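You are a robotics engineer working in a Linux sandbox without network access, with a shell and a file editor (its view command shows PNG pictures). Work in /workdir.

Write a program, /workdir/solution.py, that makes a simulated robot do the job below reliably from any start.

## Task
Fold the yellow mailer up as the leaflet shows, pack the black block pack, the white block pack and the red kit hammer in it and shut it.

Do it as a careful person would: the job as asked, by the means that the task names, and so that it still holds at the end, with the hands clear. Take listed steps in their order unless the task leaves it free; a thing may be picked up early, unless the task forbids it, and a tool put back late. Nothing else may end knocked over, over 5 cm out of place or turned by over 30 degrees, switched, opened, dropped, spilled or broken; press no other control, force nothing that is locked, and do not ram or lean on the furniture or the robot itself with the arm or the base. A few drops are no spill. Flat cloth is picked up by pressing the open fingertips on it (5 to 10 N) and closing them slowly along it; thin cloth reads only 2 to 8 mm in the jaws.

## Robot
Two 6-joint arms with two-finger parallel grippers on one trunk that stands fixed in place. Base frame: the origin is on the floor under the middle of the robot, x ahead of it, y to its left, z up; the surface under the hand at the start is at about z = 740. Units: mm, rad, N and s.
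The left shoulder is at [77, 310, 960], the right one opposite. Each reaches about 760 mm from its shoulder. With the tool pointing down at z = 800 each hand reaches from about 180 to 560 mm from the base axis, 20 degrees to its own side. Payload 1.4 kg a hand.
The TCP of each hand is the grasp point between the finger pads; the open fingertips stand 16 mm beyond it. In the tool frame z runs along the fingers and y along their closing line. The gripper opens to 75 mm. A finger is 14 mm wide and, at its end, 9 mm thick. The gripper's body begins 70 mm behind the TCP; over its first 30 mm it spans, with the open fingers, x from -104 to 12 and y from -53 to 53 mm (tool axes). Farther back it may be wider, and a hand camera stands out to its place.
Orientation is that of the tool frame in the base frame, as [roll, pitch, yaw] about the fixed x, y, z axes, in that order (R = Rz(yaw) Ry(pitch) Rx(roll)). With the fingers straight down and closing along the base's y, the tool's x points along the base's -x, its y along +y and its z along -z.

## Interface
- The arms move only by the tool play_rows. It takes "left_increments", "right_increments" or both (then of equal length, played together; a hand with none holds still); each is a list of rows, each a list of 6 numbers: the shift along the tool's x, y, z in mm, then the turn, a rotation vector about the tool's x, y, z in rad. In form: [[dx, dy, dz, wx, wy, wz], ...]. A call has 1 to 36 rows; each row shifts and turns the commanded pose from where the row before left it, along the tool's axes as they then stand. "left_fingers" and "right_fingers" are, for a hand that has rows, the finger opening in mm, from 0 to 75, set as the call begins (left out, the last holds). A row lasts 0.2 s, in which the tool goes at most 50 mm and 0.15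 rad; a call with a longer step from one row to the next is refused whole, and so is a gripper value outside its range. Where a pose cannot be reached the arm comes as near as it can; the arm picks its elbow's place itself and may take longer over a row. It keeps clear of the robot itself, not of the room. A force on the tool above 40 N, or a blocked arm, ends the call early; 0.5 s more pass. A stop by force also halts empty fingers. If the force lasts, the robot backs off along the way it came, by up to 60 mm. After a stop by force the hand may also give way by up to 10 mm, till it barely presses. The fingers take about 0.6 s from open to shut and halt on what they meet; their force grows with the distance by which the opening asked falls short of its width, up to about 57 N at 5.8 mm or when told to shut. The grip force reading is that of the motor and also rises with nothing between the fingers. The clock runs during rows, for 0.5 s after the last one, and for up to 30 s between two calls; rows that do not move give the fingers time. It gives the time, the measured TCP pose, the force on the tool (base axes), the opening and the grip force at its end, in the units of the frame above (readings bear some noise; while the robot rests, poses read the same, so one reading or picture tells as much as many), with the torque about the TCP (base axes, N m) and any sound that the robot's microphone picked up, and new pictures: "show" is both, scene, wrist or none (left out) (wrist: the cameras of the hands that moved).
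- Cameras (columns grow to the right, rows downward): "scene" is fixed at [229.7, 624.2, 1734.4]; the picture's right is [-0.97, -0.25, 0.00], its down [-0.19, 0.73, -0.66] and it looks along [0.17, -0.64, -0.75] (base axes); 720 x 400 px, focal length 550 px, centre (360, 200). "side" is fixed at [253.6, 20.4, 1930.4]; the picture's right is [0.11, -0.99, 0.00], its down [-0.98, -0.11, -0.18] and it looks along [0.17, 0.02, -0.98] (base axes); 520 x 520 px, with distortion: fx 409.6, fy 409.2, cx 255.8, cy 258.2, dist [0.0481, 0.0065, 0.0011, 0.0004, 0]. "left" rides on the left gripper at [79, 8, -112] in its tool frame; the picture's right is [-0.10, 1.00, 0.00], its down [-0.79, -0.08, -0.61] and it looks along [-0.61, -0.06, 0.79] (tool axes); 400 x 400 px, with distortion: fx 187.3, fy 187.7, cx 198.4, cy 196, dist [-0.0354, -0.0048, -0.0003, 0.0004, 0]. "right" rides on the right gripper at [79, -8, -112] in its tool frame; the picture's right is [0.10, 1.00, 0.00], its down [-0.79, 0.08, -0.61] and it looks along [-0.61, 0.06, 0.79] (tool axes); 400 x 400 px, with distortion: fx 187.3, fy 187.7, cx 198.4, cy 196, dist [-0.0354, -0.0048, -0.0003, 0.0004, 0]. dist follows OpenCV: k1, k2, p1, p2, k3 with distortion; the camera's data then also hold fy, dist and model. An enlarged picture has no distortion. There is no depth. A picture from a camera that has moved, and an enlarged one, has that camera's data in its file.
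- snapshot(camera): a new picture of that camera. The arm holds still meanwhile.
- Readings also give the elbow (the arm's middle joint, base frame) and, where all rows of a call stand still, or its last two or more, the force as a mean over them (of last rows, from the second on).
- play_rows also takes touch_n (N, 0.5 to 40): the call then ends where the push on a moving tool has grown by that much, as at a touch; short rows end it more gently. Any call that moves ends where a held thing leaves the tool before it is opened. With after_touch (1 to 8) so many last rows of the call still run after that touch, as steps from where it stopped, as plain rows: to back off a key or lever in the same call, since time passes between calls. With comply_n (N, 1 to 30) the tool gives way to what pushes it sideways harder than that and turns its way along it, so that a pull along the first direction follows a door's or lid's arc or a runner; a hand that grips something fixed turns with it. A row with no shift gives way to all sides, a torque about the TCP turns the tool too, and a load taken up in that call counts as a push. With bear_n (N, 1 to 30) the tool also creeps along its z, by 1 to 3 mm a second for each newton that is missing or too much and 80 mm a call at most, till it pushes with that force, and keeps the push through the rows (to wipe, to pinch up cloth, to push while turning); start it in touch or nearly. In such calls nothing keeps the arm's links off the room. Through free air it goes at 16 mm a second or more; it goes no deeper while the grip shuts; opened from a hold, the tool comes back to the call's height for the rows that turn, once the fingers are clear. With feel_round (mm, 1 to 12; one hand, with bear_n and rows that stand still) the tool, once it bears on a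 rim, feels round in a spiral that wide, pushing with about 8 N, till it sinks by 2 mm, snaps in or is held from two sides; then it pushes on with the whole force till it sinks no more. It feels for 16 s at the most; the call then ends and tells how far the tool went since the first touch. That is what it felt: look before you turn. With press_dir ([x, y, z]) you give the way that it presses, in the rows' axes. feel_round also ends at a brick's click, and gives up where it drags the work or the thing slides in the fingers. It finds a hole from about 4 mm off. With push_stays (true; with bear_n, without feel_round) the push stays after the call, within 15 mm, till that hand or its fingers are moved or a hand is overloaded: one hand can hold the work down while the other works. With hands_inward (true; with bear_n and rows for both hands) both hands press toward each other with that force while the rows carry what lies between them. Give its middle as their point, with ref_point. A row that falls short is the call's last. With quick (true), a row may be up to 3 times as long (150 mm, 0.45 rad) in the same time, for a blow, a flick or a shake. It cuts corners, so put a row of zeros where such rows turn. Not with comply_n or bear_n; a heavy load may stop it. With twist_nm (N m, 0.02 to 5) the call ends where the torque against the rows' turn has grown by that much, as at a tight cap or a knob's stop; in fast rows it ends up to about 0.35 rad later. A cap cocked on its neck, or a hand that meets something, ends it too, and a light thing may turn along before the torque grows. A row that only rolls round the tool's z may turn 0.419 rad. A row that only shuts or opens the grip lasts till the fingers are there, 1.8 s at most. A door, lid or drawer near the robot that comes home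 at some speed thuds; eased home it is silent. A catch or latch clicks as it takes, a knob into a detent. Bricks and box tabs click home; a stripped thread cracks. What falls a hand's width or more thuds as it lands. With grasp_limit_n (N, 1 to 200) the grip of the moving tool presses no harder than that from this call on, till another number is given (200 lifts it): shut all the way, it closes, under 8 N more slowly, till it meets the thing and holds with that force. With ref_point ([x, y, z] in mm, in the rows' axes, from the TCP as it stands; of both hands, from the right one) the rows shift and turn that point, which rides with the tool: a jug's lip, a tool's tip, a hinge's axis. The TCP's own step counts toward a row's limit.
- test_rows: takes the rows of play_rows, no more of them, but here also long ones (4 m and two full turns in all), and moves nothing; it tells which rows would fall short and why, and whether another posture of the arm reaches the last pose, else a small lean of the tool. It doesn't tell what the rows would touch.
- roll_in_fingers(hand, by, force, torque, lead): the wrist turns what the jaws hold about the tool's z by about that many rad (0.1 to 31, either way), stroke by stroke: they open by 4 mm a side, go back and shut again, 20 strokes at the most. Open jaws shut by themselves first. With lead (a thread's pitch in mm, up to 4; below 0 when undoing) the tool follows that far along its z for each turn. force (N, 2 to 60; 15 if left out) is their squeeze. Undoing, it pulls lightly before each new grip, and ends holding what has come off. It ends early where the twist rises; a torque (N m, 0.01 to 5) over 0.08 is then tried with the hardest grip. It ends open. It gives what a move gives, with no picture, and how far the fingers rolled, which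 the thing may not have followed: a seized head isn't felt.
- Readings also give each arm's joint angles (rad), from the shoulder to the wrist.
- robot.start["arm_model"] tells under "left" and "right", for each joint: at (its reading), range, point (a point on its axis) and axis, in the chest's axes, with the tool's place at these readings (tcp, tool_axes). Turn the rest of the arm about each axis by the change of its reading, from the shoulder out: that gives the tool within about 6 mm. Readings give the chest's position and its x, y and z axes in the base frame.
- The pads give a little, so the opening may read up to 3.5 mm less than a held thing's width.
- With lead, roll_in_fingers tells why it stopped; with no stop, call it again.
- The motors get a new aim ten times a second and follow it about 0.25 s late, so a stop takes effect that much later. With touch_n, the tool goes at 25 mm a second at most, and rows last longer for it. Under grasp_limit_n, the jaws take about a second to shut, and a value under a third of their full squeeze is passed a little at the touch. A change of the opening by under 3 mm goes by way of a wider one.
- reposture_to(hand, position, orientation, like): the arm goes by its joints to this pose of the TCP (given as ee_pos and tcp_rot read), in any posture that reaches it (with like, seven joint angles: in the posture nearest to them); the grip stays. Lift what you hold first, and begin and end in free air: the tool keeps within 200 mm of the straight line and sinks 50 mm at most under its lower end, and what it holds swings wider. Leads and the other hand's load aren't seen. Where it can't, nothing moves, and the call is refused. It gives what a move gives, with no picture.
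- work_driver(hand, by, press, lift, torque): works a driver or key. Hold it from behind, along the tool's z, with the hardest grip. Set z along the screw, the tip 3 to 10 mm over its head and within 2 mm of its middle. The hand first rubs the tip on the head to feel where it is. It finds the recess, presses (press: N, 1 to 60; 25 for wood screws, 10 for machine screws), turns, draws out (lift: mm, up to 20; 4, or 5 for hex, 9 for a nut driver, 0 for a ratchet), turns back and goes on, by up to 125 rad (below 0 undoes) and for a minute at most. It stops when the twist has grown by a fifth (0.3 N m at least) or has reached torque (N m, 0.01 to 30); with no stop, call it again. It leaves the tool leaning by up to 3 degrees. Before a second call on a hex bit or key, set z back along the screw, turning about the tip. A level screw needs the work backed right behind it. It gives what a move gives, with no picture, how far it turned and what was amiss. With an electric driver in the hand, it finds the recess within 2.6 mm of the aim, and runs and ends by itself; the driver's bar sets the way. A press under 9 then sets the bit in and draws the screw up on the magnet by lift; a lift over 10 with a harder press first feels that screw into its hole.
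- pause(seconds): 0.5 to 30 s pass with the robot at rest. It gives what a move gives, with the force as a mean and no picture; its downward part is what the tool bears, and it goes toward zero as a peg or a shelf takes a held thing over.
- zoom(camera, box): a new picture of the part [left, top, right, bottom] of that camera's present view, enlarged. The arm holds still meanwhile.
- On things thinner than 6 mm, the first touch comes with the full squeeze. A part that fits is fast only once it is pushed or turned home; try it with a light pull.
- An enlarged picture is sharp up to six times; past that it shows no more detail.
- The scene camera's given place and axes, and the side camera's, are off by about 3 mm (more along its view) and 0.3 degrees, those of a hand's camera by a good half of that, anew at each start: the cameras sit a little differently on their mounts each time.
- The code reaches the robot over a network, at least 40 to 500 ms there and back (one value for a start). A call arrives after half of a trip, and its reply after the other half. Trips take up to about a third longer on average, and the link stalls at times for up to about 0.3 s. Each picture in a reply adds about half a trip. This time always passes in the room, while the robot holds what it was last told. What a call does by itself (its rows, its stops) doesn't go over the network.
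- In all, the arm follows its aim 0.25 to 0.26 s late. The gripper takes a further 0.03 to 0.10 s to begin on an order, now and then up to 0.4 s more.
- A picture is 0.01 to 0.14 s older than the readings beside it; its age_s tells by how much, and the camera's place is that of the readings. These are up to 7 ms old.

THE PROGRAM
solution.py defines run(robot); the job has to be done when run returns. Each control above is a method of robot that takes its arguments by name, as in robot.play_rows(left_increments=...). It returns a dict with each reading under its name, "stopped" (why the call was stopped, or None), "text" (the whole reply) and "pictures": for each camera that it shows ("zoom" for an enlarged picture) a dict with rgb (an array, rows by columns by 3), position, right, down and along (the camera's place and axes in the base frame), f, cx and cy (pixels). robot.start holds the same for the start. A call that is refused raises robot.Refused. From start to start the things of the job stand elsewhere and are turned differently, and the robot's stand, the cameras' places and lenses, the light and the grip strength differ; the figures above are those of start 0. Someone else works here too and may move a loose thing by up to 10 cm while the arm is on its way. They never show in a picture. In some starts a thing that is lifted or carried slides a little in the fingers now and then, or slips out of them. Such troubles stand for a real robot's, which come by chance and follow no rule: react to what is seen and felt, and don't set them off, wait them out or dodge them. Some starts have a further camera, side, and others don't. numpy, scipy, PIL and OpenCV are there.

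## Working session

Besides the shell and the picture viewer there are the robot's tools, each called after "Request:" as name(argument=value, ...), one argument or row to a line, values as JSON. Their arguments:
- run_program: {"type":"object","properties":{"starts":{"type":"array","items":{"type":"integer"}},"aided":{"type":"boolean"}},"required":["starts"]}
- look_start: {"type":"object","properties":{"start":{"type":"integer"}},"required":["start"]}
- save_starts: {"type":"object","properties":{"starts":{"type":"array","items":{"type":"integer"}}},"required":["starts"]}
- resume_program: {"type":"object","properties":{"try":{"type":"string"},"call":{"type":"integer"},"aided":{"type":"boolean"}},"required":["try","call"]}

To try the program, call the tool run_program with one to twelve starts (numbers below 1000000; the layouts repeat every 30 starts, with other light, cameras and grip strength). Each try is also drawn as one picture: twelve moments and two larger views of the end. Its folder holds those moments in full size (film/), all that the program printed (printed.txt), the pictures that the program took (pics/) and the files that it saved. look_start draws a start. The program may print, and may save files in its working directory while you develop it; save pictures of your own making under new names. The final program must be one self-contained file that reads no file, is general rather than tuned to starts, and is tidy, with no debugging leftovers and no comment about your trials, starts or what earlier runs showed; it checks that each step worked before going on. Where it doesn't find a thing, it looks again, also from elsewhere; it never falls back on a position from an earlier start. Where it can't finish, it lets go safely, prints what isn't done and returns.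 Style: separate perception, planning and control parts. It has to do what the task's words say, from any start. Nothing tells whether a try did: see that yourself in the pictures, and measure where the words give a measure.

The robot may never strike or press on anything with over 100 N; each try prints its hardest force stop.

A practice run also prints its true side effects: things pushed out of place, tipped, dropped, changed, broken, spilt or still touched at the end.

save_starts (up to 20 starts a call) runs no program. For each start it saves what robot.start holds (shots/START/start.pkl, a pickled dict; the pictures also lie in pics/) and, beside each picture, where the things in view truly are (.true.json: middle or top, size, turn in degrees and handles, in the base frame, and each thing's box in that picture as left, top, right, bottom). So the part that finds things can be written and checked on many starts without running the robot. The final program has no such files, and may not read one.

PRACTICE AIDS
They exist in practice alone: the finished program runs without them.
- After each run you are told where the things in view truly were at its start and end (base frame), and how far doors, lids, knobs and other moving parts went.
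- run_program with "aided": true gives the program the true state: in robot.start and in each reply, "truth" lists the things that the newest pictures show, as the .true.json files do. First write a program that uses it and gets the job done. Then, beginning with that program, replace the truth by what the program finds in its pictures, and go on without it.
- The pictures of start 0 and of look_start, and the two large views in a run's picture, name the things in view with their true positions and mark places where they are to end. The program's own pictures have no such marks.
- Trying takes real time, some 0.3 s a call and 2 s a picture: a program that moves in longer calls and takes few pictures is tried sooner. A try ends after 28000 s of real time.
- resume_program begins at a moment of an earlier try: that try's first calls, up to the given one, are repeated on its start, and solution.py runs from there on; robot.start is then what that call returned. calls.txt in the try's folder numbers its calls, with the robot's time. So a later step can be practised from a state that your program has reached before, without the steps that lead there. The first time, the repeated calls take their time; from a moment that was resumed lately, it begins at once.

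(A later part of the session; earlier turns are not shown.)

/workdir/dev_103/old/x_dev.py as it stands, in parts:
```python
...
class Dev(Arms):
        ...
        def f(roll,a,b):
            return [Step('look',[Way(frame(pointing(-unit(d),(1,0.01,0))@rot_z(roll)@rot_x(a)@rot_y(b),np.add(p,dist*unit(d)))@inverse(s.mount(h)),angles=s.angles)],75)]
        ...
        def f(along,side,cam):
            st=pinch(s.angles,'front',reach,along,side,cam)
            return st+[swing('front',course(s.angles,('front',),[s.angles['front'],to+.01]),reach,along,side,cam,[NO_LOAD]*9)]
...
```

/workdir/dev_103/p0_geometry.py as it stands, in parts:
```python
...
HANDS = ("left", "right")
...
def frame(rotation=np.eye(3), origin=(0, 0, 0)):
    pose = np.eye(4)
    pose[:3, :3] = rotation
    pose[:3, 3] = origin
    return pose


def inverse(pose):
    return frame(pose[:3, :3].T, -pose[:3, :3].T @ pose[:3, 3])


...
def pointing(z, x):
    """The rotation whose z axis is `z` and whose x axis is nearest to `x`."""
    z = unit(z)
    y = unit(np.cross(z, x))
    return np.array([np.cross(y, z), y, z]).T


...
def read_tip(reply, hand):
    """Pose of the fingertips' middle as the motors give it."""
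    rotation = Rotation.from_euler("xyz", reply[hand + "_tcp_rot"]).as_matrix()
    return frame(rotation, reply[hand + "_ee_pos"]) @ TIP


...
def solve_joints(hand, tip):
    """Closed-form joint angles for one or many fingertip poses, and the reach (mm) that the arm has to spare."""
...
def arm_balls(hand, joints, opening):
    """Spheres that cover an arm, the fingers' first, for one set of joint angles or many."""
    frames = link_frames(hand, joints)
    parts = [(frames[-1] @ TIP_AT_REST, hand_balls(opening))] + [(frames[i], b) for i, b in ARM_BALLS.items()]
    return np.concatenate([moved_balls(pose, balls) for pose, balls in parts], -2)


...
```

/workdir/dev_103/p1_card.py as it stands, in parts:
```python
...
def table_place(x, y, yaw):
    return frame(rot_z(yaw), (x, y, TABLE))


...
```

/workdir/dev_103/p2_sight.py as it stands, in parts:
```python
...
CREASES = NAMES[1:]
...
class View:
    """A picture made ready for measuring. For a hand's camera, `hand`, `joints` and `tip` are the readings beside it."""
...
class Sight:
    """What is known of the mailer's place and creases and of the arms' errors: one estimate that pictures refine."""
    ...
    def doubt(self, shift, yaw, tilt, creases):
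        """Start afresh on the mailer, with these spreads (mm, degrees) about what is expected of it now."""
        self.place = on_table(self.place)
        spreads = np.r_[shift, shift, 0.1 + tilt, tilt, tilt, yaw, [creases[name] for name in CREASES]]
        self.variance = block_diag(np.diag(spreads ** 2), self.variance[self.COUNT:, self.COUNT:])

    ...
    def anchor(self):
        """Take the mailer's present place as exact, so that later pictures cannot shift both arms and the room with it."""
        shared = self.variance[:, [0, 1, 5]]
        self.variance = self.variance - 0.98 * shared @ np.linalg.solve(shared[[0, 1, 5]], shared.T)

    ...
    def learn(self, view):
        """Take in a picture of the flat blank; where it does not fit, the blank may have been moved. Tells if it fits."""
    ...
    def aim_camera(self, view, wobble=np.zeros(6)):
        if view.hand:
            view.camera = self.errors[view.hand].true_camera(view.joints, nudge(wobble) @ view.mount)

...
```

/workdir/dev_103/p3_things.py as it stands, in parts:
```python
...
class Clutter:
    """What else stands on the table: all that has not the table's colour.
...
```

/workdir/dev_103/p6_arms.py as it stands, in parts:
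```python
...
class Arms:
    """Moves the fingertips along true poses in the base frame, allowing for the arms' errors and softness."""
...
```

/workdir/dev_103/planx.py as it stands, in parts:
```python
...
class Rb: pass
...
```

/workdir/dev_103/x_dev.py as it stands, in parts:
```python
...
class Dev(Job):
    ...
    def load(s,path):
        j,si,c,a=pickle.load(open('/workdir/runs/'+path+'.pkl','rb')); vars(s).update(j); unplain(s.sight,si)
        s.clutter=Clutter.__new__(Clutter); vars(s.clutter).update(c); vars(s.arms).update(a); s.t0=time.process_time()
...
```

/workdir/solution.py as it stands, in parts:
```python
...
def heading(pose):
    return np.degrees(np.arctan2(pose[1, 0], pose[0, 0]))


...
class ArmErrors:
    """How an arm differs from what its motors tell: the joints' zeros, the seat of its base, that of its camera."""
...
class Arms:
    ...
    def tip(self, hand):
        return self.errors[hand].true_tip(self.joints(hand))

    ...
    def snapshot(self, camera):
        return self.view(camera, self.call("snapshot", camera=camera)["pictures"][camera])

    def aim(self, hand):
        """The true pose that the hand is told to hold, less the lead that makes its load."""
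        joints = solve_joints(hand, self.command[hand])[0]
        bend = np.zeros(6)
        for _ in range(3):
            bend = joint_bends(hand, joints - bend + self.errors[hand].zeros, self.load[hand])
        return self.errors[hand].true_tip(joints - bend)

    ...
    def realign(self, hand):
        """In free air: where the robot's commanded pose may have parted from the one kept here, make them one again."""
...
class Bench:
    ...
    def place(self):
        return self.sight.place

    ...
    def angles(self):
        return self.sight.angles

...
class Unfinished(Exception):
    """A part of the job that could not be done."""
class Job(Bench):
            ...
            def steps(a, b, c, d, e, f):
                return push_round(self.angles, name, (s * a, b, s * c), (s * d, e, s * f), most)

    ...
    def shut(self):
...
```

```bash
cd /workdir/dev; sed -n '/^class Sight/,$p' p2_sight.py; sed -n '/^class Clutter/,/^def /p' p3_things.py p4_room.py; ls /workdir/runs/104_start160/pics | grep png | sort -n | head -24 | tr '\n' ' '
```

```text
class Sight:
    """What is known of the mailer's place and creases and of the arms' errors: one estimate that pictures refine."""

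    COUNT = 6 + len(CREASES)
    SLOTS = {"left": slice(COUNT, COUNT + 18), "right": slice(COUNT + 18, COUNT + 36)}
    WOBBLE = np.array([0.8, 0.8, 0.8, 0.17, 0.17, 0.17])

    def __init__(self):
        self.place, self.angles = BEFORE_HANDS, dict.fromkeys(CREASES, 0.0)
        self.errors = {hand: ArmErrors(hand) for hand in HANDS}
        self.variance = np.diag(np.r_[np.ones(self.COUNT), ArmErrors.SPREAD, ArmErrors.SPREAD] ** 2)
        self.measured, self.locked, self.share, self.support = self.angles, set(), 0.0, {}

    def doubt(self, shift, yaw, tilt, creases):
        """Start afresh on the mailer, with these spreads (mm, degrees) about what is expected of it now."""
        self.place = on_table(self.place)
        spreads = np.r_[shift, shift, 0.1 + tilt, tilt, tilt, yaw, [creases[name] for name in CREASES]]
        self.variance = block_diag(np.diag(spreads ** 2), self.variance[self.COUNT:, self.COUNT:])

    def draft(self):
        sight = copy(self)
        sight.errors = dict(self.errors)
        return sight

    def loosened(self, worked, tilt=0.25):
        """A copy with the doubt that is left after the hands have worked on these creases."""
        sight = self.draft()
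        sight.doubt(7, 2.5, tilt, {name: 0.3 if name in self.locked else 10 if name in worked else 3 for name in CREASES})
        return sight

    def mailer_variance(self):
        return self.variance[:self.COUNT, :self.COUNT]

    def adopt(self, other):
        self.place, self.angles, self.variance, self.share = other.place, other.angles, other.variance, other.share
        self.measured = other.angles
        self.errors.update(other.errors)

    def anchor(self):
        """Take the mailer's present place as exact, so that later pictures cannot shift both arms and the room with it."""
        shared = self.variance[:, [0, 1, 5]]
        self.variance = self.variance - 0.98 * shared @ np.linalg.solve(shared[[0, 1, 5]], shared.T)

    def find_blank(self, views, near, shift, turn_by):
        self.place = locate(views, near, self.angles, shift, turn_by)
        self.doubt(20, 5, 0.02, dict.fromkeys(CREASES, 0.3))

    def learn(self, view):
        """Take in a picture of the flat blank; where it does not fit, the blank may have been moved. Tells if it fits."""
        for moved in (False, True):
            sight = self.draft()
            if moved:
                sight.aim_camera(view)
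                sight.find_blank([view], sight.place, 120, 40)
            if sight.refine([view]) > 0.6:
                self.adopt(sight)
                return True
        return False

    def measure(self, views, worked):
        """Measure the mailer, also where it has tipped or the last move did not do what was expected. Tells if the pictures fit."""
        def surprise(angles):
            return sum((0.06 if name in worked else 0.3) * abs(angles[name] - self.angles[name]) for name in CREASES)

        def merit(sight):
            found, shown = np.sum(list(sight.support.values()), 0)
            return found - 0.4 * shown + coverage(views, panel_poses(sight.place, sight.angles)) - surprise(sight.angles)

        best = max(self.fits(views, worked, self.place, self.angles, surprise), key=merit)
        if best.share < 0.68:
            best = max(best, *self.fits(views, worked, self.place, self.angles, surprise, tilt=4), key=merit)
        if best.share < 0.6:
            for angles in (self.angles, self.measured):
                best = max(best, *self.fits(views, worked, locate(views, self.place, angles, 60, 20), angles, surprise), key=merit)
        if best.share > 0.5:
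            self.adopt(best)
            self.place = on_table(self.place)
        return best.share > 0.5

    def fits(self, views, worked, place, angles, surprise, tilt=0.25):
        """Copies fitted to the pictures from a guess on; between them, creases that do not fit are tried at all angles."""
        def promise(choice):
            poses = panel_poses(place, choice)
            return agreement(views, poses) - surprise(choice) if edge_points(poses)[:, 2].min() > TABLE - 5 else -np.inf

        doubtful = worked
        for _ in range(3):
            sight = self.draft()
            sight.place, sight.angles = place, angles
            sight = sight.loosened(worked, tilt)
            sight.refine(views)
            yield sight
            place, guess, angles = sight.place, angles, sight.angles
            for name in CREASES:
                found, shown = sight.support[name]
                if name not in self.locked and not name.endswith("top") and (name in doubtful or found < 0.5 * shown - 1):
                    choice = max(({**angles, name: angle} for angle in range(-40, 131, 5)), key=promise)
                    if promise(choice) > promise(angles) + 3:
                        angles = choice
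            if max(abs(angles[name] - guess[name]) for name in CREASES) < 8 and angles is sight.angles:
                return
            doubtful = ()

    def aim_camera(self, view, wobble=np.zeros(6)):
        if view.hand:
            view.camera = self.errors[view.hand].true_camera(view.joints, nudge(wobble) @ view.mount)

    def camera_twists(self, view):
        """What a unit of each of the arm's errors, and of the picture's own wobble, does to its camera."""
        values, step = self.errors[view.hand].values, 1e-3
        cameras = [ArmErrors(view.hand, values + step * change[:18]).true_camera(view.joints, nudge(step * change[18:]) @ view.mount)
                   for change in np.eye(25, 24, -1)]
        return np.array([twist(cameras[0], camera) for camera in cameras[1:]]) / step

    def refine(self, views, rounds=(1, 0.7, 0.45, 0.3, 0.18, 0.1, 0.05, 0.02)):
        """Fit the card's edges to those in the hands' pictures, looking less far for them in each round."""
        count = len(self.variance)
        variance = block_diag(self.variance, np.diag(np.tile(self.WOBBLE, len(views)) ** 2))
        prior, change = np.linalg.inv(variance), np.zeros(len(variance))
        place, angles, errors = self.place, dict(self.angles), dict(self.errors)
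        cameras = [self.camera_twists(view) for view in views]
        for scale in rounds:
            poses, parts = panel_poses(self.place, self.angles), []
            twists = hinge_twists(self.place, poses)
            for index, (view, camera) in enumerate(zip(views, cameras)):
                own = slice(count + 6 * index, count + 6 * index + 6)
                self.aim_camera(view, change[own])
                contours = Contours(poses, view.camera[:3, 3])
                contours.project(view)
                slopes = np.zeros((len(contours.panel), len(change)))
                slopes[:, :self.COUNT] = edge_slopes(contours, twists)
                slopes[:, self.SLOTS[view.hand]], slopes[:, own] = np.split(-contours.levers @ camera.T, [18], 1)
                reach = np.clip(2.5 * scale * contours.gain * np.sqrt((slopes @ variance * slopes).sum(1)), 3, 32)
                offsets, plain = contours.find(view, reach)
                noise = np.hypot(0.5 / contours.gain, 0.7) * np.where(contours.free, 1, 1.5)
                found = plain > np.where(contours.free, 0.1, 0.06)
                parts.append([a[contours.shown] for a in (slopes, offsets, noise, reach / contours.gain, found, contours.panel)])
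            slopes, offsets, noise, reach, found, panel = map(np.concatenate, zip(*parts))
            step = np.zeros(len(change))
            for width in (1, 0.6, 0.4, 0.25):
                weights = found / noise ** 2 / (1 + ((offsets - slopes @ step) / np.maximum(width * reach, noise)) ** 2) ** 2
                information = prior + slopes.T * weights @ slopes / 3
                step = np.linalg.solve(information, slopes.T * weights @ offsets / 3 - prior @ change)
            change += step
            self.place = place @ nudge(change[:6])
            self.angles = {name: angles[name] + more for name, more in zip(CREASES, change[6:])}
            self.errors.update({hand: ArmErrors(hand, errors[hand].values + change[slot]) for hand, slot in self.SLOTS.items()})
        self.variance = np.linalg.inv(information)[:count, :count]
        fits = found & (abs(offsets - slopes @ step) < 2 * noise)
        self.support = {name: (fits[panel == index].sum(), (panel == index).sum()) for index, name in enumerate(NAMES)}
        self.share = fits.sum() / (len(fits) + 10)
        return self.share
class Clutter:
    """What else stands on the table: all that has not the table's colour.

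    Cloth is taken to be high and wide things to be higher; the leaflet leans back."""

    CORNER, CELL = np.array([150, -850]), 5

    def __init__(self, views, place):
        grid = level_grid(self.CORNER, (900, 550), TABLE, self.CELL)
        local = apply(inverse(place), grid) * (1, 1, 0)
        off_card = np.min([panel.distance(apply(inverse(panel.flat), local)) for panel in PANELS.values()], 0)
        bare, cloth, shown = np.zeros((3, *off_card.shape))
        for view in views:
            rgb, seen = from_above(view, grid)
            tint = np.log(rgb[..., :2] / rgb[..., 2:])
            around = seen & (grid[..., 0] > place[0, 3] - 100) & (off_card > 15) & (off_card < 45)
            if around.sum() > 150:
                alike = np.linalg.norm(tint - np.median(tint[around], 0), axis=2) < 0.22
                lit = rgb[..., 1] > 0.55 * np.median(rgb[around][:, 1])
                bare += seen * opened(alike & lit | (off_card < 9) | ~seen, 7)
                cloth += seen * (sample(view.card, view.pixels(grid)) - 0.5)
                shown += seen
        taken = (bare <= 0.25 * shown) & (off_card > 9)
        ahead = (off_card > 9) & (abs(grid[..., 1] - place[1, 3]) < 350)
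        self.edge = grid[(ahead & ~taken).sum(1) > 0.6 * ahead.sum(1), 0, 0].min(initial=300)
        taken = opened(taken & (grid[..., 0] > self.edge + 15), 3) > 0
        behind = taken & (grid[..., 0] > place[0, 3] + 250) & (abs(grid[..., 1] - place[1, 3] + 70) < 150)
        self.back = grid[behind.sum(1) * self.CELL > 150, 0, 0].min(initial=900)
        beside = (grid[..., 1] > place[1, 3] + 400) & (shown > 0)
        self.layers = [(height, self.CELL * (distance_to(cells) - distance_to(~cells)))
                       for height, cells in ((27, taken), (65, opened(taken & (cloth > 0), 7) > 0), (220, opened(taken & beside, 33) > 0))]

    def gap(self, balls):
        """The least room (mm) between these spheres and the clutter."""
        balls = balls.reshape(-1, 4)
        cells = np.clip((balls[:, :2] - self.CORNER) / self.CELL, 0, np.array(self.layers[0][1].shape) - 1)
        gaps = [0.9 * (self.back + 0.4 * (balls[:, 2] - TABLE) - balls[:, 0])]
        for height, distances in self.layers:
            beside, above = sample(distances, cells[None, :, ::-1])[0], balls[:, 2] - TABLE - height
            gaps.append(np.where((beside > 0) & (above > 0), np.hypot(beside, above), np.maximum(beside, above + 2 * np.minimum(above, 0))))
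        return (np.min(gaps, 0) - balls[:, 3]).min()


# ---------------------------------------------------------------- planning: room for the arms

NO_LOAD, NO_BALLS = np.zeros(6), np.zeros((0, 4))
PAST_FINGERS = unit((-0.27, 0, 0.96))
MOST_BEND = 13
FINGER_COUNT, HAND_COUNT = 2 * len(FINGER_BALLS), len(hand_balls(0))
SHOULDERS = np.array([(65, y, z, 75) for y in (-300, 300) for z in (900, 930, 960, 990)])
PLATE_MIDDLE, PLATE_HALF = np.array([47, 0, 822]), np.array([123, 425, 43])
MAST, MAST_RADIUS = np.array([-48, 0]), 28


class Way:
    """A pose of the fingertips, the load that the hand puts on there, and the creases' angles then."""

    def __init__(self, pose, load=NO_LOAD, angles=None):
        self.pose, self.load, self.angles = pose, load, angles


class Step:
    """One stretch of a hand's work, in the mailer's frame.

    `fingers` is the opening asked for and `width` the one expected; `touch` names what the fingers may meet.
    After the step the opening has to lie within `holds`, and the hand within `slack` of its aim; then it waits for `hold` seconds."""

    def __init__(self, name, ways, fingers=None, width=None, grip=None, pace=10, touch=(), rows=1, hold=0, holds=None, slack=45):
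        self.name, self.ways, self.fingers, self.grip = name, ways, fingers, grip
        self.width = fingers if width is None else width
        self.pace, self.touch, self.rows, self.hold, self.holds, self.slack = pace, touch, rows, hold, holds, slack


def card_gap(balls, states, touch=()):
000_left.png 000_right.png 000_scene.png 000_side.png 002_right.png 004_right.png 008_left.png 010_left.png 015_right.png 017_right.png 020_right.png 022_right.png 024_right.png 027_right.png 029_right.png 032_right.png 034_right.png 037_right.png 039_right.png 042_right.png 044_right.png 049_left.png 051_left.png 054_left.png 
```

Request:
save_starts(
  starts=[160],
)

```text
shots/160: start.pkl, pics/000_scene.true.json, pics/000_right.true.json, pics/000_left.true.json, pics/000_side.true.json
```

```bash
cd /workdir; awk '$2>1280 && $2<1395' runs/104_start160/calls.txt | tr '\n' ';' | sed 's/ s play_rows/ p/g'; echo; ls runs/104_start160/pics | grep png | sort -n | awk -F_ '$1>480 && $1<600' | tr '\n' ' '; cat dev/x_dev.py | head -60; cat dev/mk.sh
cat > dev/prep160.py <<'E'
exec(open('/workdir/dev/planx.py').read())
from PIL import Image
D='/workdir/runs/104_start160/pics/'
st=pickle.load(open('/workdir/shots/160/start.pkl','rb'))
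def pic(n):
    p=json.load(open(D+n+'.json')); p={k:np.array(v) if k in('position','right','down','along') else v for k,v in p.items()}; p['rgb']=np.array(Image.open(D+n+'.png').convert('RGB')); return p
def given(p): return frame(pointing(p['along'],p['right']),p['position'])
mount={h:inverse(read_tip(st,h))@given(st['pictures'][h]) for h in HANDS}
def view(n):
    p=pic(n); h=n.split('_')[1]; tip=given(p)@inverse(mount[h]); j=solve_joints(h,tip)[0]
    return View(p,arm_balls(h,j,75),h,j,tip)
names=sorted((f[:-4] for f in os.listdir(D) if f.endswith(('left.png','right.png'))),key=lambda n:int(n.split('_')[0]))
S=Sight(); S.place=table_place(441,-199,-6); S.doubt(5,2,.02,dict.fromkeys(CREASES,.3))
R=Rb(); R.start=st; A=Arms(R,S.errors); first=[A.view(*e) for e in st['pictures'].items()]
V=[view(n) for n in names[2:31]]
print(sum(S.learn(v) for v in V[4:])); S.anchor()
for v in first+V: S.aim_camera(v)
C=Clutter(first+V,S.place)
lk={f"{s} {e} ear":90 for s in HANDS for e in ('front','back')}
for s in HANDS: lk.update({f"{s} outer":90,f"{s} top":84,f"{s} inner":96})
S.angles={**S.angles,'back':88,'front':90,'lid':0,'tuck':68,'left wing':92,'right wing':92,**lk}; S.locked=set(lk); S.place=table_place(399,-93,0)
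d={k:v for k,v in vars(S).items() if k!='errors'}; d['ev']={h:S.errors[h].values for h in HANDS}
pickle.dump((d,vars(C),mount),open('/workdir/dev/st160.pkl','wb')); print(C.edge,C.back)
E
time python3 dev/prep160.py
```

```text
486 1280.2 p;487 1285.7 p;488 1287.8 p;489 1289.2 p;490 1291.6 p;491 1295.9 p;492 1296.0 s snapshot;493 1298.6 p;494 1298.7 s snapshot;495 1301.5 p;496 1303.8 p;497 1305.3 p;498 1306.5 p;499 1308.0 p;500 1311.6 p;501 1314.0 p;502 1314.1 s snapshot;503 1316.3 p;504 1316.4 s snapshot;505 1324.2 p;506 1325.9 p;507 1327.8 p;508 1329.7 p;509 1331.7 p;510 1333.3 p;511 1334.1 p;512 1335.8 p;513 1339.5 p;514 1341.4 p;515 1343.3 p;516 1344.6 p;517 1345.9 p;518 1347.2 p;519 1348.1 p;520 1349.4 p;521 1350.7 p;522 1351.5 p;523 1354.7 p;524 1356.1 p;525 1359.4 p;526 1363.1 p;527 1367.9 p;528 1368.1 s snapshot;529 1370.2 p;530 1371.1 s reposture_to;531 1371.3 s snapshot;532 1389.0 p;533 1390.7 p;534 1392.2 p;535 1393.1 p;536 1394.0 p;
483_left.png 485_left.png 496_right.png 498_right.png 506_right.png 509_right.png 523_left.png 525_left.png 538_left.png 540_left.png 548_left.png 550_left.png 558_left.png 560_left.png 585_left.png 588_left.png 

# ---------------------------------------------------------------- dev harness
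import pickle,sys,os,time,traceback
np.set_printoptions(precision=1,suppress=True,linewidth=200)
LIMIT=2600
LOG=open('log.txt','w')
def log(*a): print(*a,file=LOG,flush=True)
def brief(o,n=2): return ' | '.join('%d %s@%s'%x for x in sorted(o)[:n])
def short(n): return ''.join(w[0] for w in n.split()) if ' ' in n else n[0].upper()
def pl(p): return '(%.0f,%.0f,%.1f)'%(p[0,3],p[1,3],heading(p))
class DevArms(Arms):
    n=0
    def call(s,control,**k):
        s.n+=1; r=super().call(control,**k)
        if 'time' in r:
            for l in r['text'].split('\n'):
                if not l.startswith(('stops so far','time:','left_','right_','chest ','left joints allow','right joints allow')): log('   TEXT',s.n,l[:170])
        if control=='reposture_to': log('   REALIGN',s.n,k['hand'])
        for t in r.get('truth',()):
            if 'centre' in t and 'mailer' not in t['name']:
                old=vars(s).setdefault('where',{}).setdefault(t['name'],t['centre'])
                if np.linalg.norm(np.subtract(old,t['centre']))>8 and list(x['name'] for x in r['truth']).count(t['name'])==1 and (t['name'] not in ITEMS or s.width('left')>70): log('   MOVED',s.n,t['name'],old,t['centre']); s.where[t['name']]=t['centre']
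        if r.get('time',0)>LIMIT: 1/0
        if 'truth' in r: s.truth={t['name']:t for t in r['truth']}; s.seen.update(s.truth)
        return r
    def view(s,camera,picture):
        v=super().view(camera,picture)
        v.raw=(picture,np.vstack([arm_balls(h,s.joints(h),s.width(h)) if h==camera else s.balls(h) for h in HANDS]),v.hand,v.joints,read_tip(s.reply,camera) if v.hand else np.eye(4))
        return v
def _find(s,view,ground,middle,reach,f=Item.find):
    pose,fit=f(s,view,ground,middle,reach); n=[k for k,v in ITEMS.items() if v is s][0]; t=DevArms.me.seen.get(n); e=''
    if t: e='true (%.0f,%.0f,%.0f,%.0f)'%(*t['centre'],t['yaw'])
    log('  find',n[:5],pl(pose),'z%.0f fit %.2f'%(ground,fit),e); pickle.dump((view.raw,view.camera,n,ground,middle,reach,t),open(f'find{DevArms.me.n}{n[0]}.pkl','wb')); return pose,fit
Item.find=_find
BaseArms=Arms; Arms=DevArms
def true_state(T):
    out={}
    for n in CREASES:
        for k,t in T.items():
            if 'now' in t and k.endswith('mailer '+{'front':'front wall','back':'back wall','tuck':'tuck flap'}.get(n,n.replace('outer','outer wall').replace('top','wall top').replace('inner','inner wall').replace('wing','lid wing'))): out[n]=t['now']
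    m=T.get('yellow mailer'); M=table_place(*m['centre'][:2],m['yaw']+90) if m else None
    if 'lid' not in out and M is not None and 'back' in out:
        for k,t in T.items():
            if 'lid wing' in k:
                a=M[:3,:3].T@t['axis']; g=np.degrees(np.arctan2(a[2],a[0]))-out['back']; out['lid']=(g+60)%180-60
    return M,out
def plain(S): return {k:v for k,v in vars(S).items() if k not in('measure','errors')}|{'angles':dict(S.angles),'ev':{h:S.errors[h].values for h in HANDS}}
def unplain(S,d): vars(S).update(d); S.errors.update({h:ArmErrors(h,v) for h,v in d['ev'].items()}); return S
class Dev(Job):
    fix=False; verbose=1
    def __init__(s,robot):
        DevArms.seen={}; super().__init__(robot); DevArms.me=s.arms; s.gauge=None; s.looks=0; s.t0=time.process_time(); s.stage=0
        m=s.sight.measure
    def save(s,name):
        a={k:v for k,v in vars(s.arms).items() if k not in('robot','errors')}; a['reply']=dict(a['reply'],pictures={})
        pickle.dump(({k:v for k,v in vars(s).items() if k not in('arms','first_views','survey_views','sight','clutter') and not callable(v)},plain(s.sight),s.clutter and vars(s.clutter),a),open(f's{s.arms.n}.pkl','wb'))
    def load(s,path):
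        j,si,c,a=pickle.load(open('/workdir/runs/'+path+'.pkl','rb')); vars(s).update(j); unplain(s.sight,si)
        s.clutter=Clutter.__new__(Clutter); vars(s.clutter).update(c); vars(s.arms).update(a); s.t0=time.process_time()
#!/bin/bash
cd /workdir; cat dev/p[0-9]_*.py dev/x_dev.py - > solution.py
25
255.0 785.0
real	0m8.833s
user	0m12.227s
sys	0m0.504s
```

```bash
cd /workdir; sed -n 60,140p dev/x_dev.py | cut -c1-220
cat > dev/x_160.py <<'E'

import pickle,time,traceback
np.set_printoptions(precision=1,suppress=True,linewidth=200)
LOG=open('log.txt','w')
def log(*a): print(*a,file=LOG,flush=True)
def pl(p): return '(%.0f,%.0f,%.1f)'%(p[0,3],p[1,3],heading(p))
def true_state(T):
    out={}
    for n in ('front','back','lid','tuck','left wing','right wing'):
        for k,t in T.items():
            if 'now' in t and k.endswith('mailer '+{'front':'front wall','back':'back wall','tuck':'tuck flap'}.get(n,n.replace('wing','lid wing'))): out[n]=t['now']
    m=T.get('yellow mailer'); M=table_place(*m['centre'][:2],m['yaw']+90) if m else None
    if 'lid' not in out and M is not None and 'back' in out:
        for k,t in T.items():
            if 'lid wing' in k:
                a=M[:3,:3].T@t['axis']; g=np.degrees(np.arctan2(a[2],a[0]))-out['back']; out['lid']=(g+60)%180-60
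    return (pl(M) if m else '')+' '+' '.join('%s %.0f'%x for x in out.items())
class Dev(Job):
    watch=True
    def __init__(s,robot):
        d,c,mounts=pickle.load(open('/workdir/dev/st160.pkl','rb'))
        s.sight=Sight(); ev=d.pop('ev'); vars(s.sight).update(d); s.sight.errors.update({h:ArmErrors(h,v) for h,v in ev.items()})
        s.arms=Arms(robot,s.sight.errors); s.mounts=mounts; s.fixed_cameras=['scene','side']; s.holder=None; s.worked=set(); s.lying={}; s.post=None
        s.clutter=Clutter.__new__(Clutter); vars(s.clutter).update(c); s.deadline=1e9; s.robot=robot
        s.arms.adrift.update(HANDS)
        for h in HANDS: s.arms.realign(h)
    def truth(s):
        try:
            r=s.robot.snapshot(camera='scene'); return true_state({t['name']:t for t in r.get('truth',())})
        except Exception as e: return repr(e)
    def play(s,**steps):
        try: super().play(**steps)
        finally:
            t=' '.join('%s %s err%s F%s'%(h[0],st.name,s.place[:3,:3].T@(s.arms.tip(h)-s.arms.aim(h))[:3,3],s.place[:3,:3].T@s.arms.load[h][:3]) for h,st in steps.items())
            log('%.0f'%s.arms.reply['time'],t,'| want l%.0f t%.0f |'%(s.angles['lid'],s.angles['tuck']),s.truth() if s.watch and not {'over','away','off'}&{st.name for st in steps.values()} else '')
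    def look(s,hand,count=2):
        super().look(hand,count); log('LOOK',pl(s.place),{n:round(s.angles[n]) for n in('back','lid','tuck','left wing','right wing','front')},'true',s.truth())
        s.count=getattr(s,'count',0)+1
        if s.count>s.most: raise Unfinished('enough')
    def recover(s,trouble,hand): log('TROUBLE',trouble); super().recover(trouble,hand)
E
cat > dev/mk160.sh <<'E'
#!/bin/bash
cd /workdir; cat dev/p[0-9]_*.py dev/x_160.py - > solution.py
E
chmod +x dev/mk160.sh
dev/mk160.sh <<'E'
def run(robot):
    try:
        J=Dev(robot); J.most=2; J.worked={'lid','tuck'}; J.look('left'); J.shut()
    except Exception: log(traceback.format_exc()[-900:])
E
python3 -m py_compile solution.py
```

```text
        s.clutter=Clutter.__new__(Clutter); vars(s.clutter).update(c); vars(s.arms).update(a); s.t0=time.process_time()
    def plan(s,room,make,seeds,strides,enough=8):
        t=time.process_time(); v,b=search(lambda *v:room.score(make(*v)),seeds,strides,enough); m=room.margins(make(*v))
        if min(m)[0]<4 or s.verbose>1: log('  plan',room.hand[0],np.round(v),brief(m),'%.1fs'%(time.process_time()-t))
        return super().plan(room,make,[v],np.multiply(strides,0),enough)
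    def best_place(s,seeds,work,carrier=None,strides=(16,16,4)):
        t=time.process_time(); p=super().best_place(seeds,work,carrier,strides); r=s.rooms_at(p,work,carrier)
        log('  place',pl(p),'slide %.0f'%r[-1],brief([m for h,a,st in work for m in s.room(h).changed(place=p,arm=NO_BALLS,angles=a).margins(st)]) if min(r[:-1])<4 else '','%.1fs'%(time.process_time()-t)); return p
    def play(s,**steps):
        try: super().play(**steps)
        finally:
            for h,st in steps.items():
                t=inverse(s.place)@s.arms.tip(h); g=inverse(s.place)@s.arms.aim(h); e=t[:3,3]-g[:3,3]
                if s.verbose>1 or np.linalg.norm(e)>12: log('   ',s.arms.n,st.name,h[0],np.round(t[:3,3]).astype(int),'err',np.round(e).astype(int),'%.0fdeg'%gap(t,g)[1],'w',s.arms.width(h),s.changes())
    def changes(s):
        M,A=true_state(getattr(s.arms,'truth',{})); old=vars(s).setdefault('told',{}); new={n:a for n,a in A.items() if abs(a-old.get(n,0))>(0.7 if s.stage==12 else 2)}; old.update(new)
        txt=' '.join('%s=%.0f'%(short(n),a) for n,a in new.items())
        if M is not None and s.gauge is not None:
            d=inverse(s.place)@s.gauge@M
            if gap(d,old.get('M',np.eye(4)))>(3,0) or gap(d,old.get('M',np.eye(4)))[1]>1.5: txt+=' M%s'%pl(d); old['M']=d
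        return txt
    def compare(s):
        M,A=true_state(s.arms.seen); txt=''
        if M is not None:
            if s.gauge is None: s.gauge=s.place@inverse(M); log('  gauge',(s.place-M)[:3,3],'%.1f'%heading(s.gauge))
            M=on_table(s.gauge@M); d=inverse(M)@s.place; txt='d%s'%pl(d)
            if s.fix and (np.linalg.norm(d[:2,3])>22 or abs(heading(d))>5): s.sight.place=M; txt+=' FIXED'
        for n in CREASES:
            a=s.angles[n]; new=abs(a-s.shown.get(n,0))>3 if hasattr(s,'shown') else False; off=n in A and abs(a-A[n])>3
            if new or off: txt+=' %s=%.0f'%(short(n),a)+('[%.0f]'%A[n] if n in A else '')
            if n in A and s.fix and abs(a-A[n])>12 and n.split()[-1] not in('top','inner'): s.sight.angles[n]=A[n]; txt+='!'
        s.shown=dict(s.angles); return txt,M,A
    def look(s,hand,count=2):
        got=[]; sight=s.sight
        def measure(views,worked):
            pre=plain(sight); t=time.process_time(); ok=Sight.measure(sight,views,worked); got.append((pre,[v.raw for v in views],set(worked),time.process_time()-t)); return ok
        sight.measure=measure; s.arms.seen={}
        try: super().look(hand,count)
        finally:
            del sight.measure; txt,M,A=s.compare()
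            if got: pickle.dump((got,M,A),open(f'look{s.arms.n}.pkl','wb')); log(s.arms.n,'t%d'%s.arms.reply['time'],'look',hand[0],pl(s.place),'%.2f'%getattr(sight,'share',0),'x%d'%len(got) if len(got)>1 else '',txt)
            s.save('s')
    def survey(s):
        super().survey(); log(s.arms.n,'survey',pl(s.place),'back',s.clutter.back,s.compare()[0]); log('  items',[(pl(p),[t['centre'][:2] for k,t in s.arms.seen.items() if k==n]) for n,p in s.lying.items()])
    def recover(s,trouble,hand):
        log(s.arms.n,'TROUBLE',trouble); s.zoom(); super().recover(trouble,hand)
    def zoom(s,cams=('scene','side'),p=(0,0,50),size=420):
        for v,cam in zip([v for v in s.first_views if not v.hand],s.fixed_cameras):
            if cam in cams:
                q=apply(s.place,p); uv=v.pixels(q); r=size/2*v.picture['f']/np.linalg.norm(q-v.camera[:3,3]); H,W=v.card.shape; rx=r*W/H
                with suppress(Exception): s.arms.call('zoom',camera=cam,box=[int(max(0,uv[0]-rx)),int(max(0,uv[1]-r)),int(min(W,uv[0]+rx)),int(min(H,uv[1]+r))])
    def work(s,first=None,last=99):
        for i,(name,stage) in enumerate(s.stages().items()):
            if (s.stage if first is None else first)<=i<=last:
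                s.stage=i; s.save('s'); log('==',i,name,'call',s.arms.n,'t%d'%s.arms.reply['time'],'cpu%d'%(time.process_time()-s.t0))
                try: s.carry_out(stage)
                except Exception as e:
                    log('FAILED',repr(e),'' if isinstance(e,(Unfinished,ZeroDivisionError)) else traceback.format_exc()[-700:]); s.zoom(); return
        s.stage=last+1; s.save('s'); log('== end call',s.arms.n,'t%d'%s.arms.reply['time'],'cpu%d'%(time.process_time()-s.t0))
```

Request:
resume_program(
  try="104_start160",
  call=503,
  aided=true,
)

```text
start 160: the program ran to its end; ended at 1392 s after 18 calls; force stops 0; side effects: none; picture: runs/106_start160/film.png
truly, at the start (base frame, mm): yellow mailer middle [441.0, -199.0, 741.0], turned -96.0 degrees; black block pack middle [379.0, 136.0, 756.0], turned -94.0 degrees; yellow mailer inside top [445.0, -199.0, 743.0], turned -96.0 degrees; white block pack middle [463.0, 138.0, 756.0], turned -90.0 degrees; red kit hammer middle [591.0, 141.0, 756.0], turned 1.0 degrees; yellow mailer front wall middle [340.0, -189.0, 741.0], turned to 0.0 degrees (shut 90.0, open 0.0); yellow mailer left front ear middle [354.0, -55.0, 741.0], turned to -0.0 degrees (shut 90.0, open 0.0); yellow mailer left outer wall middle [455.0, -56.0, 741.0], turned to 0.0 degrees (shut 90.0, open 0.0); yellow mailer right front ear middle [327.0, -323.0, 741.0], turned to -0.0 degrees (shut 90.0, open 0.0); yellow mailer left wall top middle [459.0, -17.0, 741.0], turned to 0.0 degrees (shut 90.0, open 0.0); yellow mailer back wall middle [542.0, -209.0, 741.0], turned to -0.0 degrees (shut 90.0, open 0.0); yellow mailer right outer wall middle [427.0, -342.0, 741.0], turned to 0.0 degrees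 (shut 90.0, open 0.0); yellow mailer left inner wall middle [462.0, 21.0, 741.0], turned to 0.0 degrees (shut 90.0, open 0.0); yellow mailer left back ear middle [554.0, -74.0, 741.0], turned to 0.0 degrees (shut 90.0, open 0.0); yellow mailer right wall top middle [423.0, -381.0, 741.0], turned to 0.0 degrees (shut 90.0, open 0.0); order board middle [503.0, 139.0, 744.0], turned -89.0 degrees
truly, at the end (base frame, mm): yellow mailer middle [402.0, -282.0, 758.0], turned -56.0 degrees; black block pack middle [388.0, -136.0, 758.0], turned -14.0 degrees; yellow mailer inside top [406.0, -280.0, 759.0], turned -56.0 degrees; white block pack middle [406.0, -61.0, 750.0], turned -20.0 degrees; red kit hammer middle [405.0, -94.0, 770.0], turned -108.0 degrees; yellow mailer left back ear middle [410.0, -115.0, 742.0], turned to -0.1 degrees (shut 90.0, open 0.0); yellow mailer left outer wall middle [323.0, -162.0, 758.0], turned to 0.0 degrees (shut 90.0, open 0.0); yellow mailer left wall top middle [301.0, -130.0, 758.0], turned to -0.0 degrees (shut 90.0, open 0.0); yellow mailer back wall middle [486.0, -227.0, 742.0], turned to 14.2 degrees (shut 90.0, open 0.0); yellow mailer left lid wing middle [502.0, -68.0, 742.0], turned to 0.1 degrees (shut 90.0, open 0.0); yellow mailer left inner wall middle [280.0, -98.0, 758.0], turned to -0.0 degrees (shut 90.0, open 0.0); yellow mailer lid middle [569.0, -172.0, 742.0], turned to 0.2 degrees (shut 90.0, open 0.0); yellow mailer left front ear middle [246.0, -224.0, 783.0], turned to 0.1 degrees (shut 90.0, open 0.0); yellow mailer right front ear middle [396.0, -449.0, 784.0], turned to 0.8 degrees (shut 90.0, open 0.0); yellow mailer front wall middle [320.0, -337.0, 784.0], turned to 0.0 degrees (shut 90.0,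 open 0.0); yellow mailer tuck flap middle [650.0, -118.0, 742.0], turned to -0.1 degrees (shut 90.0, open 0.0)
truly, parts that move: yellow mailer front wall turns from 90 (shut) to 0 (open) degrees: 0 at the start, -0.1 to 1.5 on the way, 0 at the end; yellow mailer left front ear turns from 90 (shut) to 0 (open) degrees: -0 at the start, -0 to 0.1 on the way, 0.1 at the end; yellow mailer left outer wall turns from 90 (shut) to 0 (open) degrees: 0 at the start, 0 to 2.2 on the way, 0 at the end; yellow mailer right front ear turns from 90 (shut) to 0 (open) degrees: -0 at the start, -0 to 1.9 on the way, 0.8 at the end; yellow mailer left wall top turns from 90 (shut) to 0 (open) degrees: 0 at the start, 0 to 0 on the way, -0 at the end; yellow mailer back wall turns from 90 (shut) to 0 (open) degrees: -0 at the start, -0.1 to 84.6 on the way, 14.2 at the end; yellow mailer right outer wall turns from 90 (shut) to 0 (open) degrees: 0 at the start, 0 to 0 on the way, 0 at the end; yellow mailer left inner wall turns from 90 (shut) to 0 (open) degrees: 0 at the start, 0 to 0 on the way, -0 at the end
```

```bash
cd /workdir; cp final_103.py solution.py; cat $(ls -dt runs/*/ | head -1)log.txt
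```

```text
Traceback (most recent call last):
  File "solution.py", line 2661, in run
    J=Dev(robot); J.most=2; J.worked={'lid','tuck'}; J.look('left'); J.shut()
                                                     ~~~~~~^^^^^^^^
  File "solution.py", line 2655, in look
    super().look(hand,count); log('LOOK',pl(s.place),{n:round(s.angles[n]) for n in('back','lid','tuck','left wing','right wing','front')},'true',s.truth())
    ~~~~~~~~~~~~^^^^^^^^^^^^
  File "solution.py", line 2128, in look
    raise Trouble("the mailer cannot be made out")
<run_path>.Trouble: the mailer cannot be made out
```

```bash
cd /workdir; cp final_103.py solution.py; cmp solution.py final_103.py && cat dev_103/p[0-9]_*.py | cmp - solution.py && echo "solution.py is the file of run 104"; python3 -m py_compile solution.py && echo compiles; grep -nE "^(import|from) " solution.py; echo "--- leftovers:"; grep -nE "\bopen\(|pickle|truth|/workdir|np\.load|imread|imwrite|TODO|debug|start [0-9]|run [0-9]" solution.py; echo "--- prints:"; grep -n "print(" solution.py; for d in runs/104_start*; do echo "$d: $(grep -c '^Trouble' $d/printed.txt) troubles; $(tail -1 $d/printed.txt)"; done; grep -h '^Trouble' runs/104_start*/printed.txt | cut -c1-110 | sort | uniq -c
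```

```text
solution.py is the file of run 104
compiles
9:from contextlib import contextmanager, suppress
10:from copy import copy
11:from functools import cached_property, lru_cache, partial
12:from itertools import cycle, islice
14:import cv2
15:import numpy as np
16:from scipy.linalg import block_diag
17:from scipy.spatial.distance import cdist
18:from scipy.spatial.transform import Rotation
--- leftovers:
--- prints:
2179:                print("Trouble:", trouble)
2194:        print("Trouble:", trouble)
2615:            print(f"Done at {job.arms.reply['time']:.0f} s: {name}.")
2617:        print(f"Stopped: {reason}. Not done: {', '.join(stages)}.")
runs/104_start150: 0 troubles; Done at 1308 s: shutting the lid.
runs/104_start151: 1 troubles; Done at 1567 s: shutting the lid.
runs/104_start152: 0 troubles; Done at 1346 s: shutting the lid.
runs/104_start153: 0 troubles; Done at 1308 s: shutting the lid.
runs/104_start154: 2 troubles; Done at 1426 s: shutting the lid.
runs/104_start156: 1 troubles; Done at 1393 s: shutting the lid.
runs/104_start157: 0 troubles; Done at 1252 s: shutting the lid.
runs/104_start159: 0 troubles; Done at 1276 s: shutting the lid.
runs/104_start160: 6 troubles; Stopped: all tries fell short. Not done: shutting the lid.
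runs/104_start161: 0 troubles; Done at 1446 s: shutting the lid.
runs/104_start52: 0 troubles; Done at 1647 s: shutting the lid.
runs/104_start59: 0 troubles; Done at 1570 s: shutting the lid.
      1 Trouble: stopped in row 25 (left hand): the held thing left the tool; the commanded pose is now the measured o
      2 Trouble: the left fingers do not hold what they should
      6 Trouble: the left hand is held back
      1 Trouble: the right fingers do not hold what they should
```

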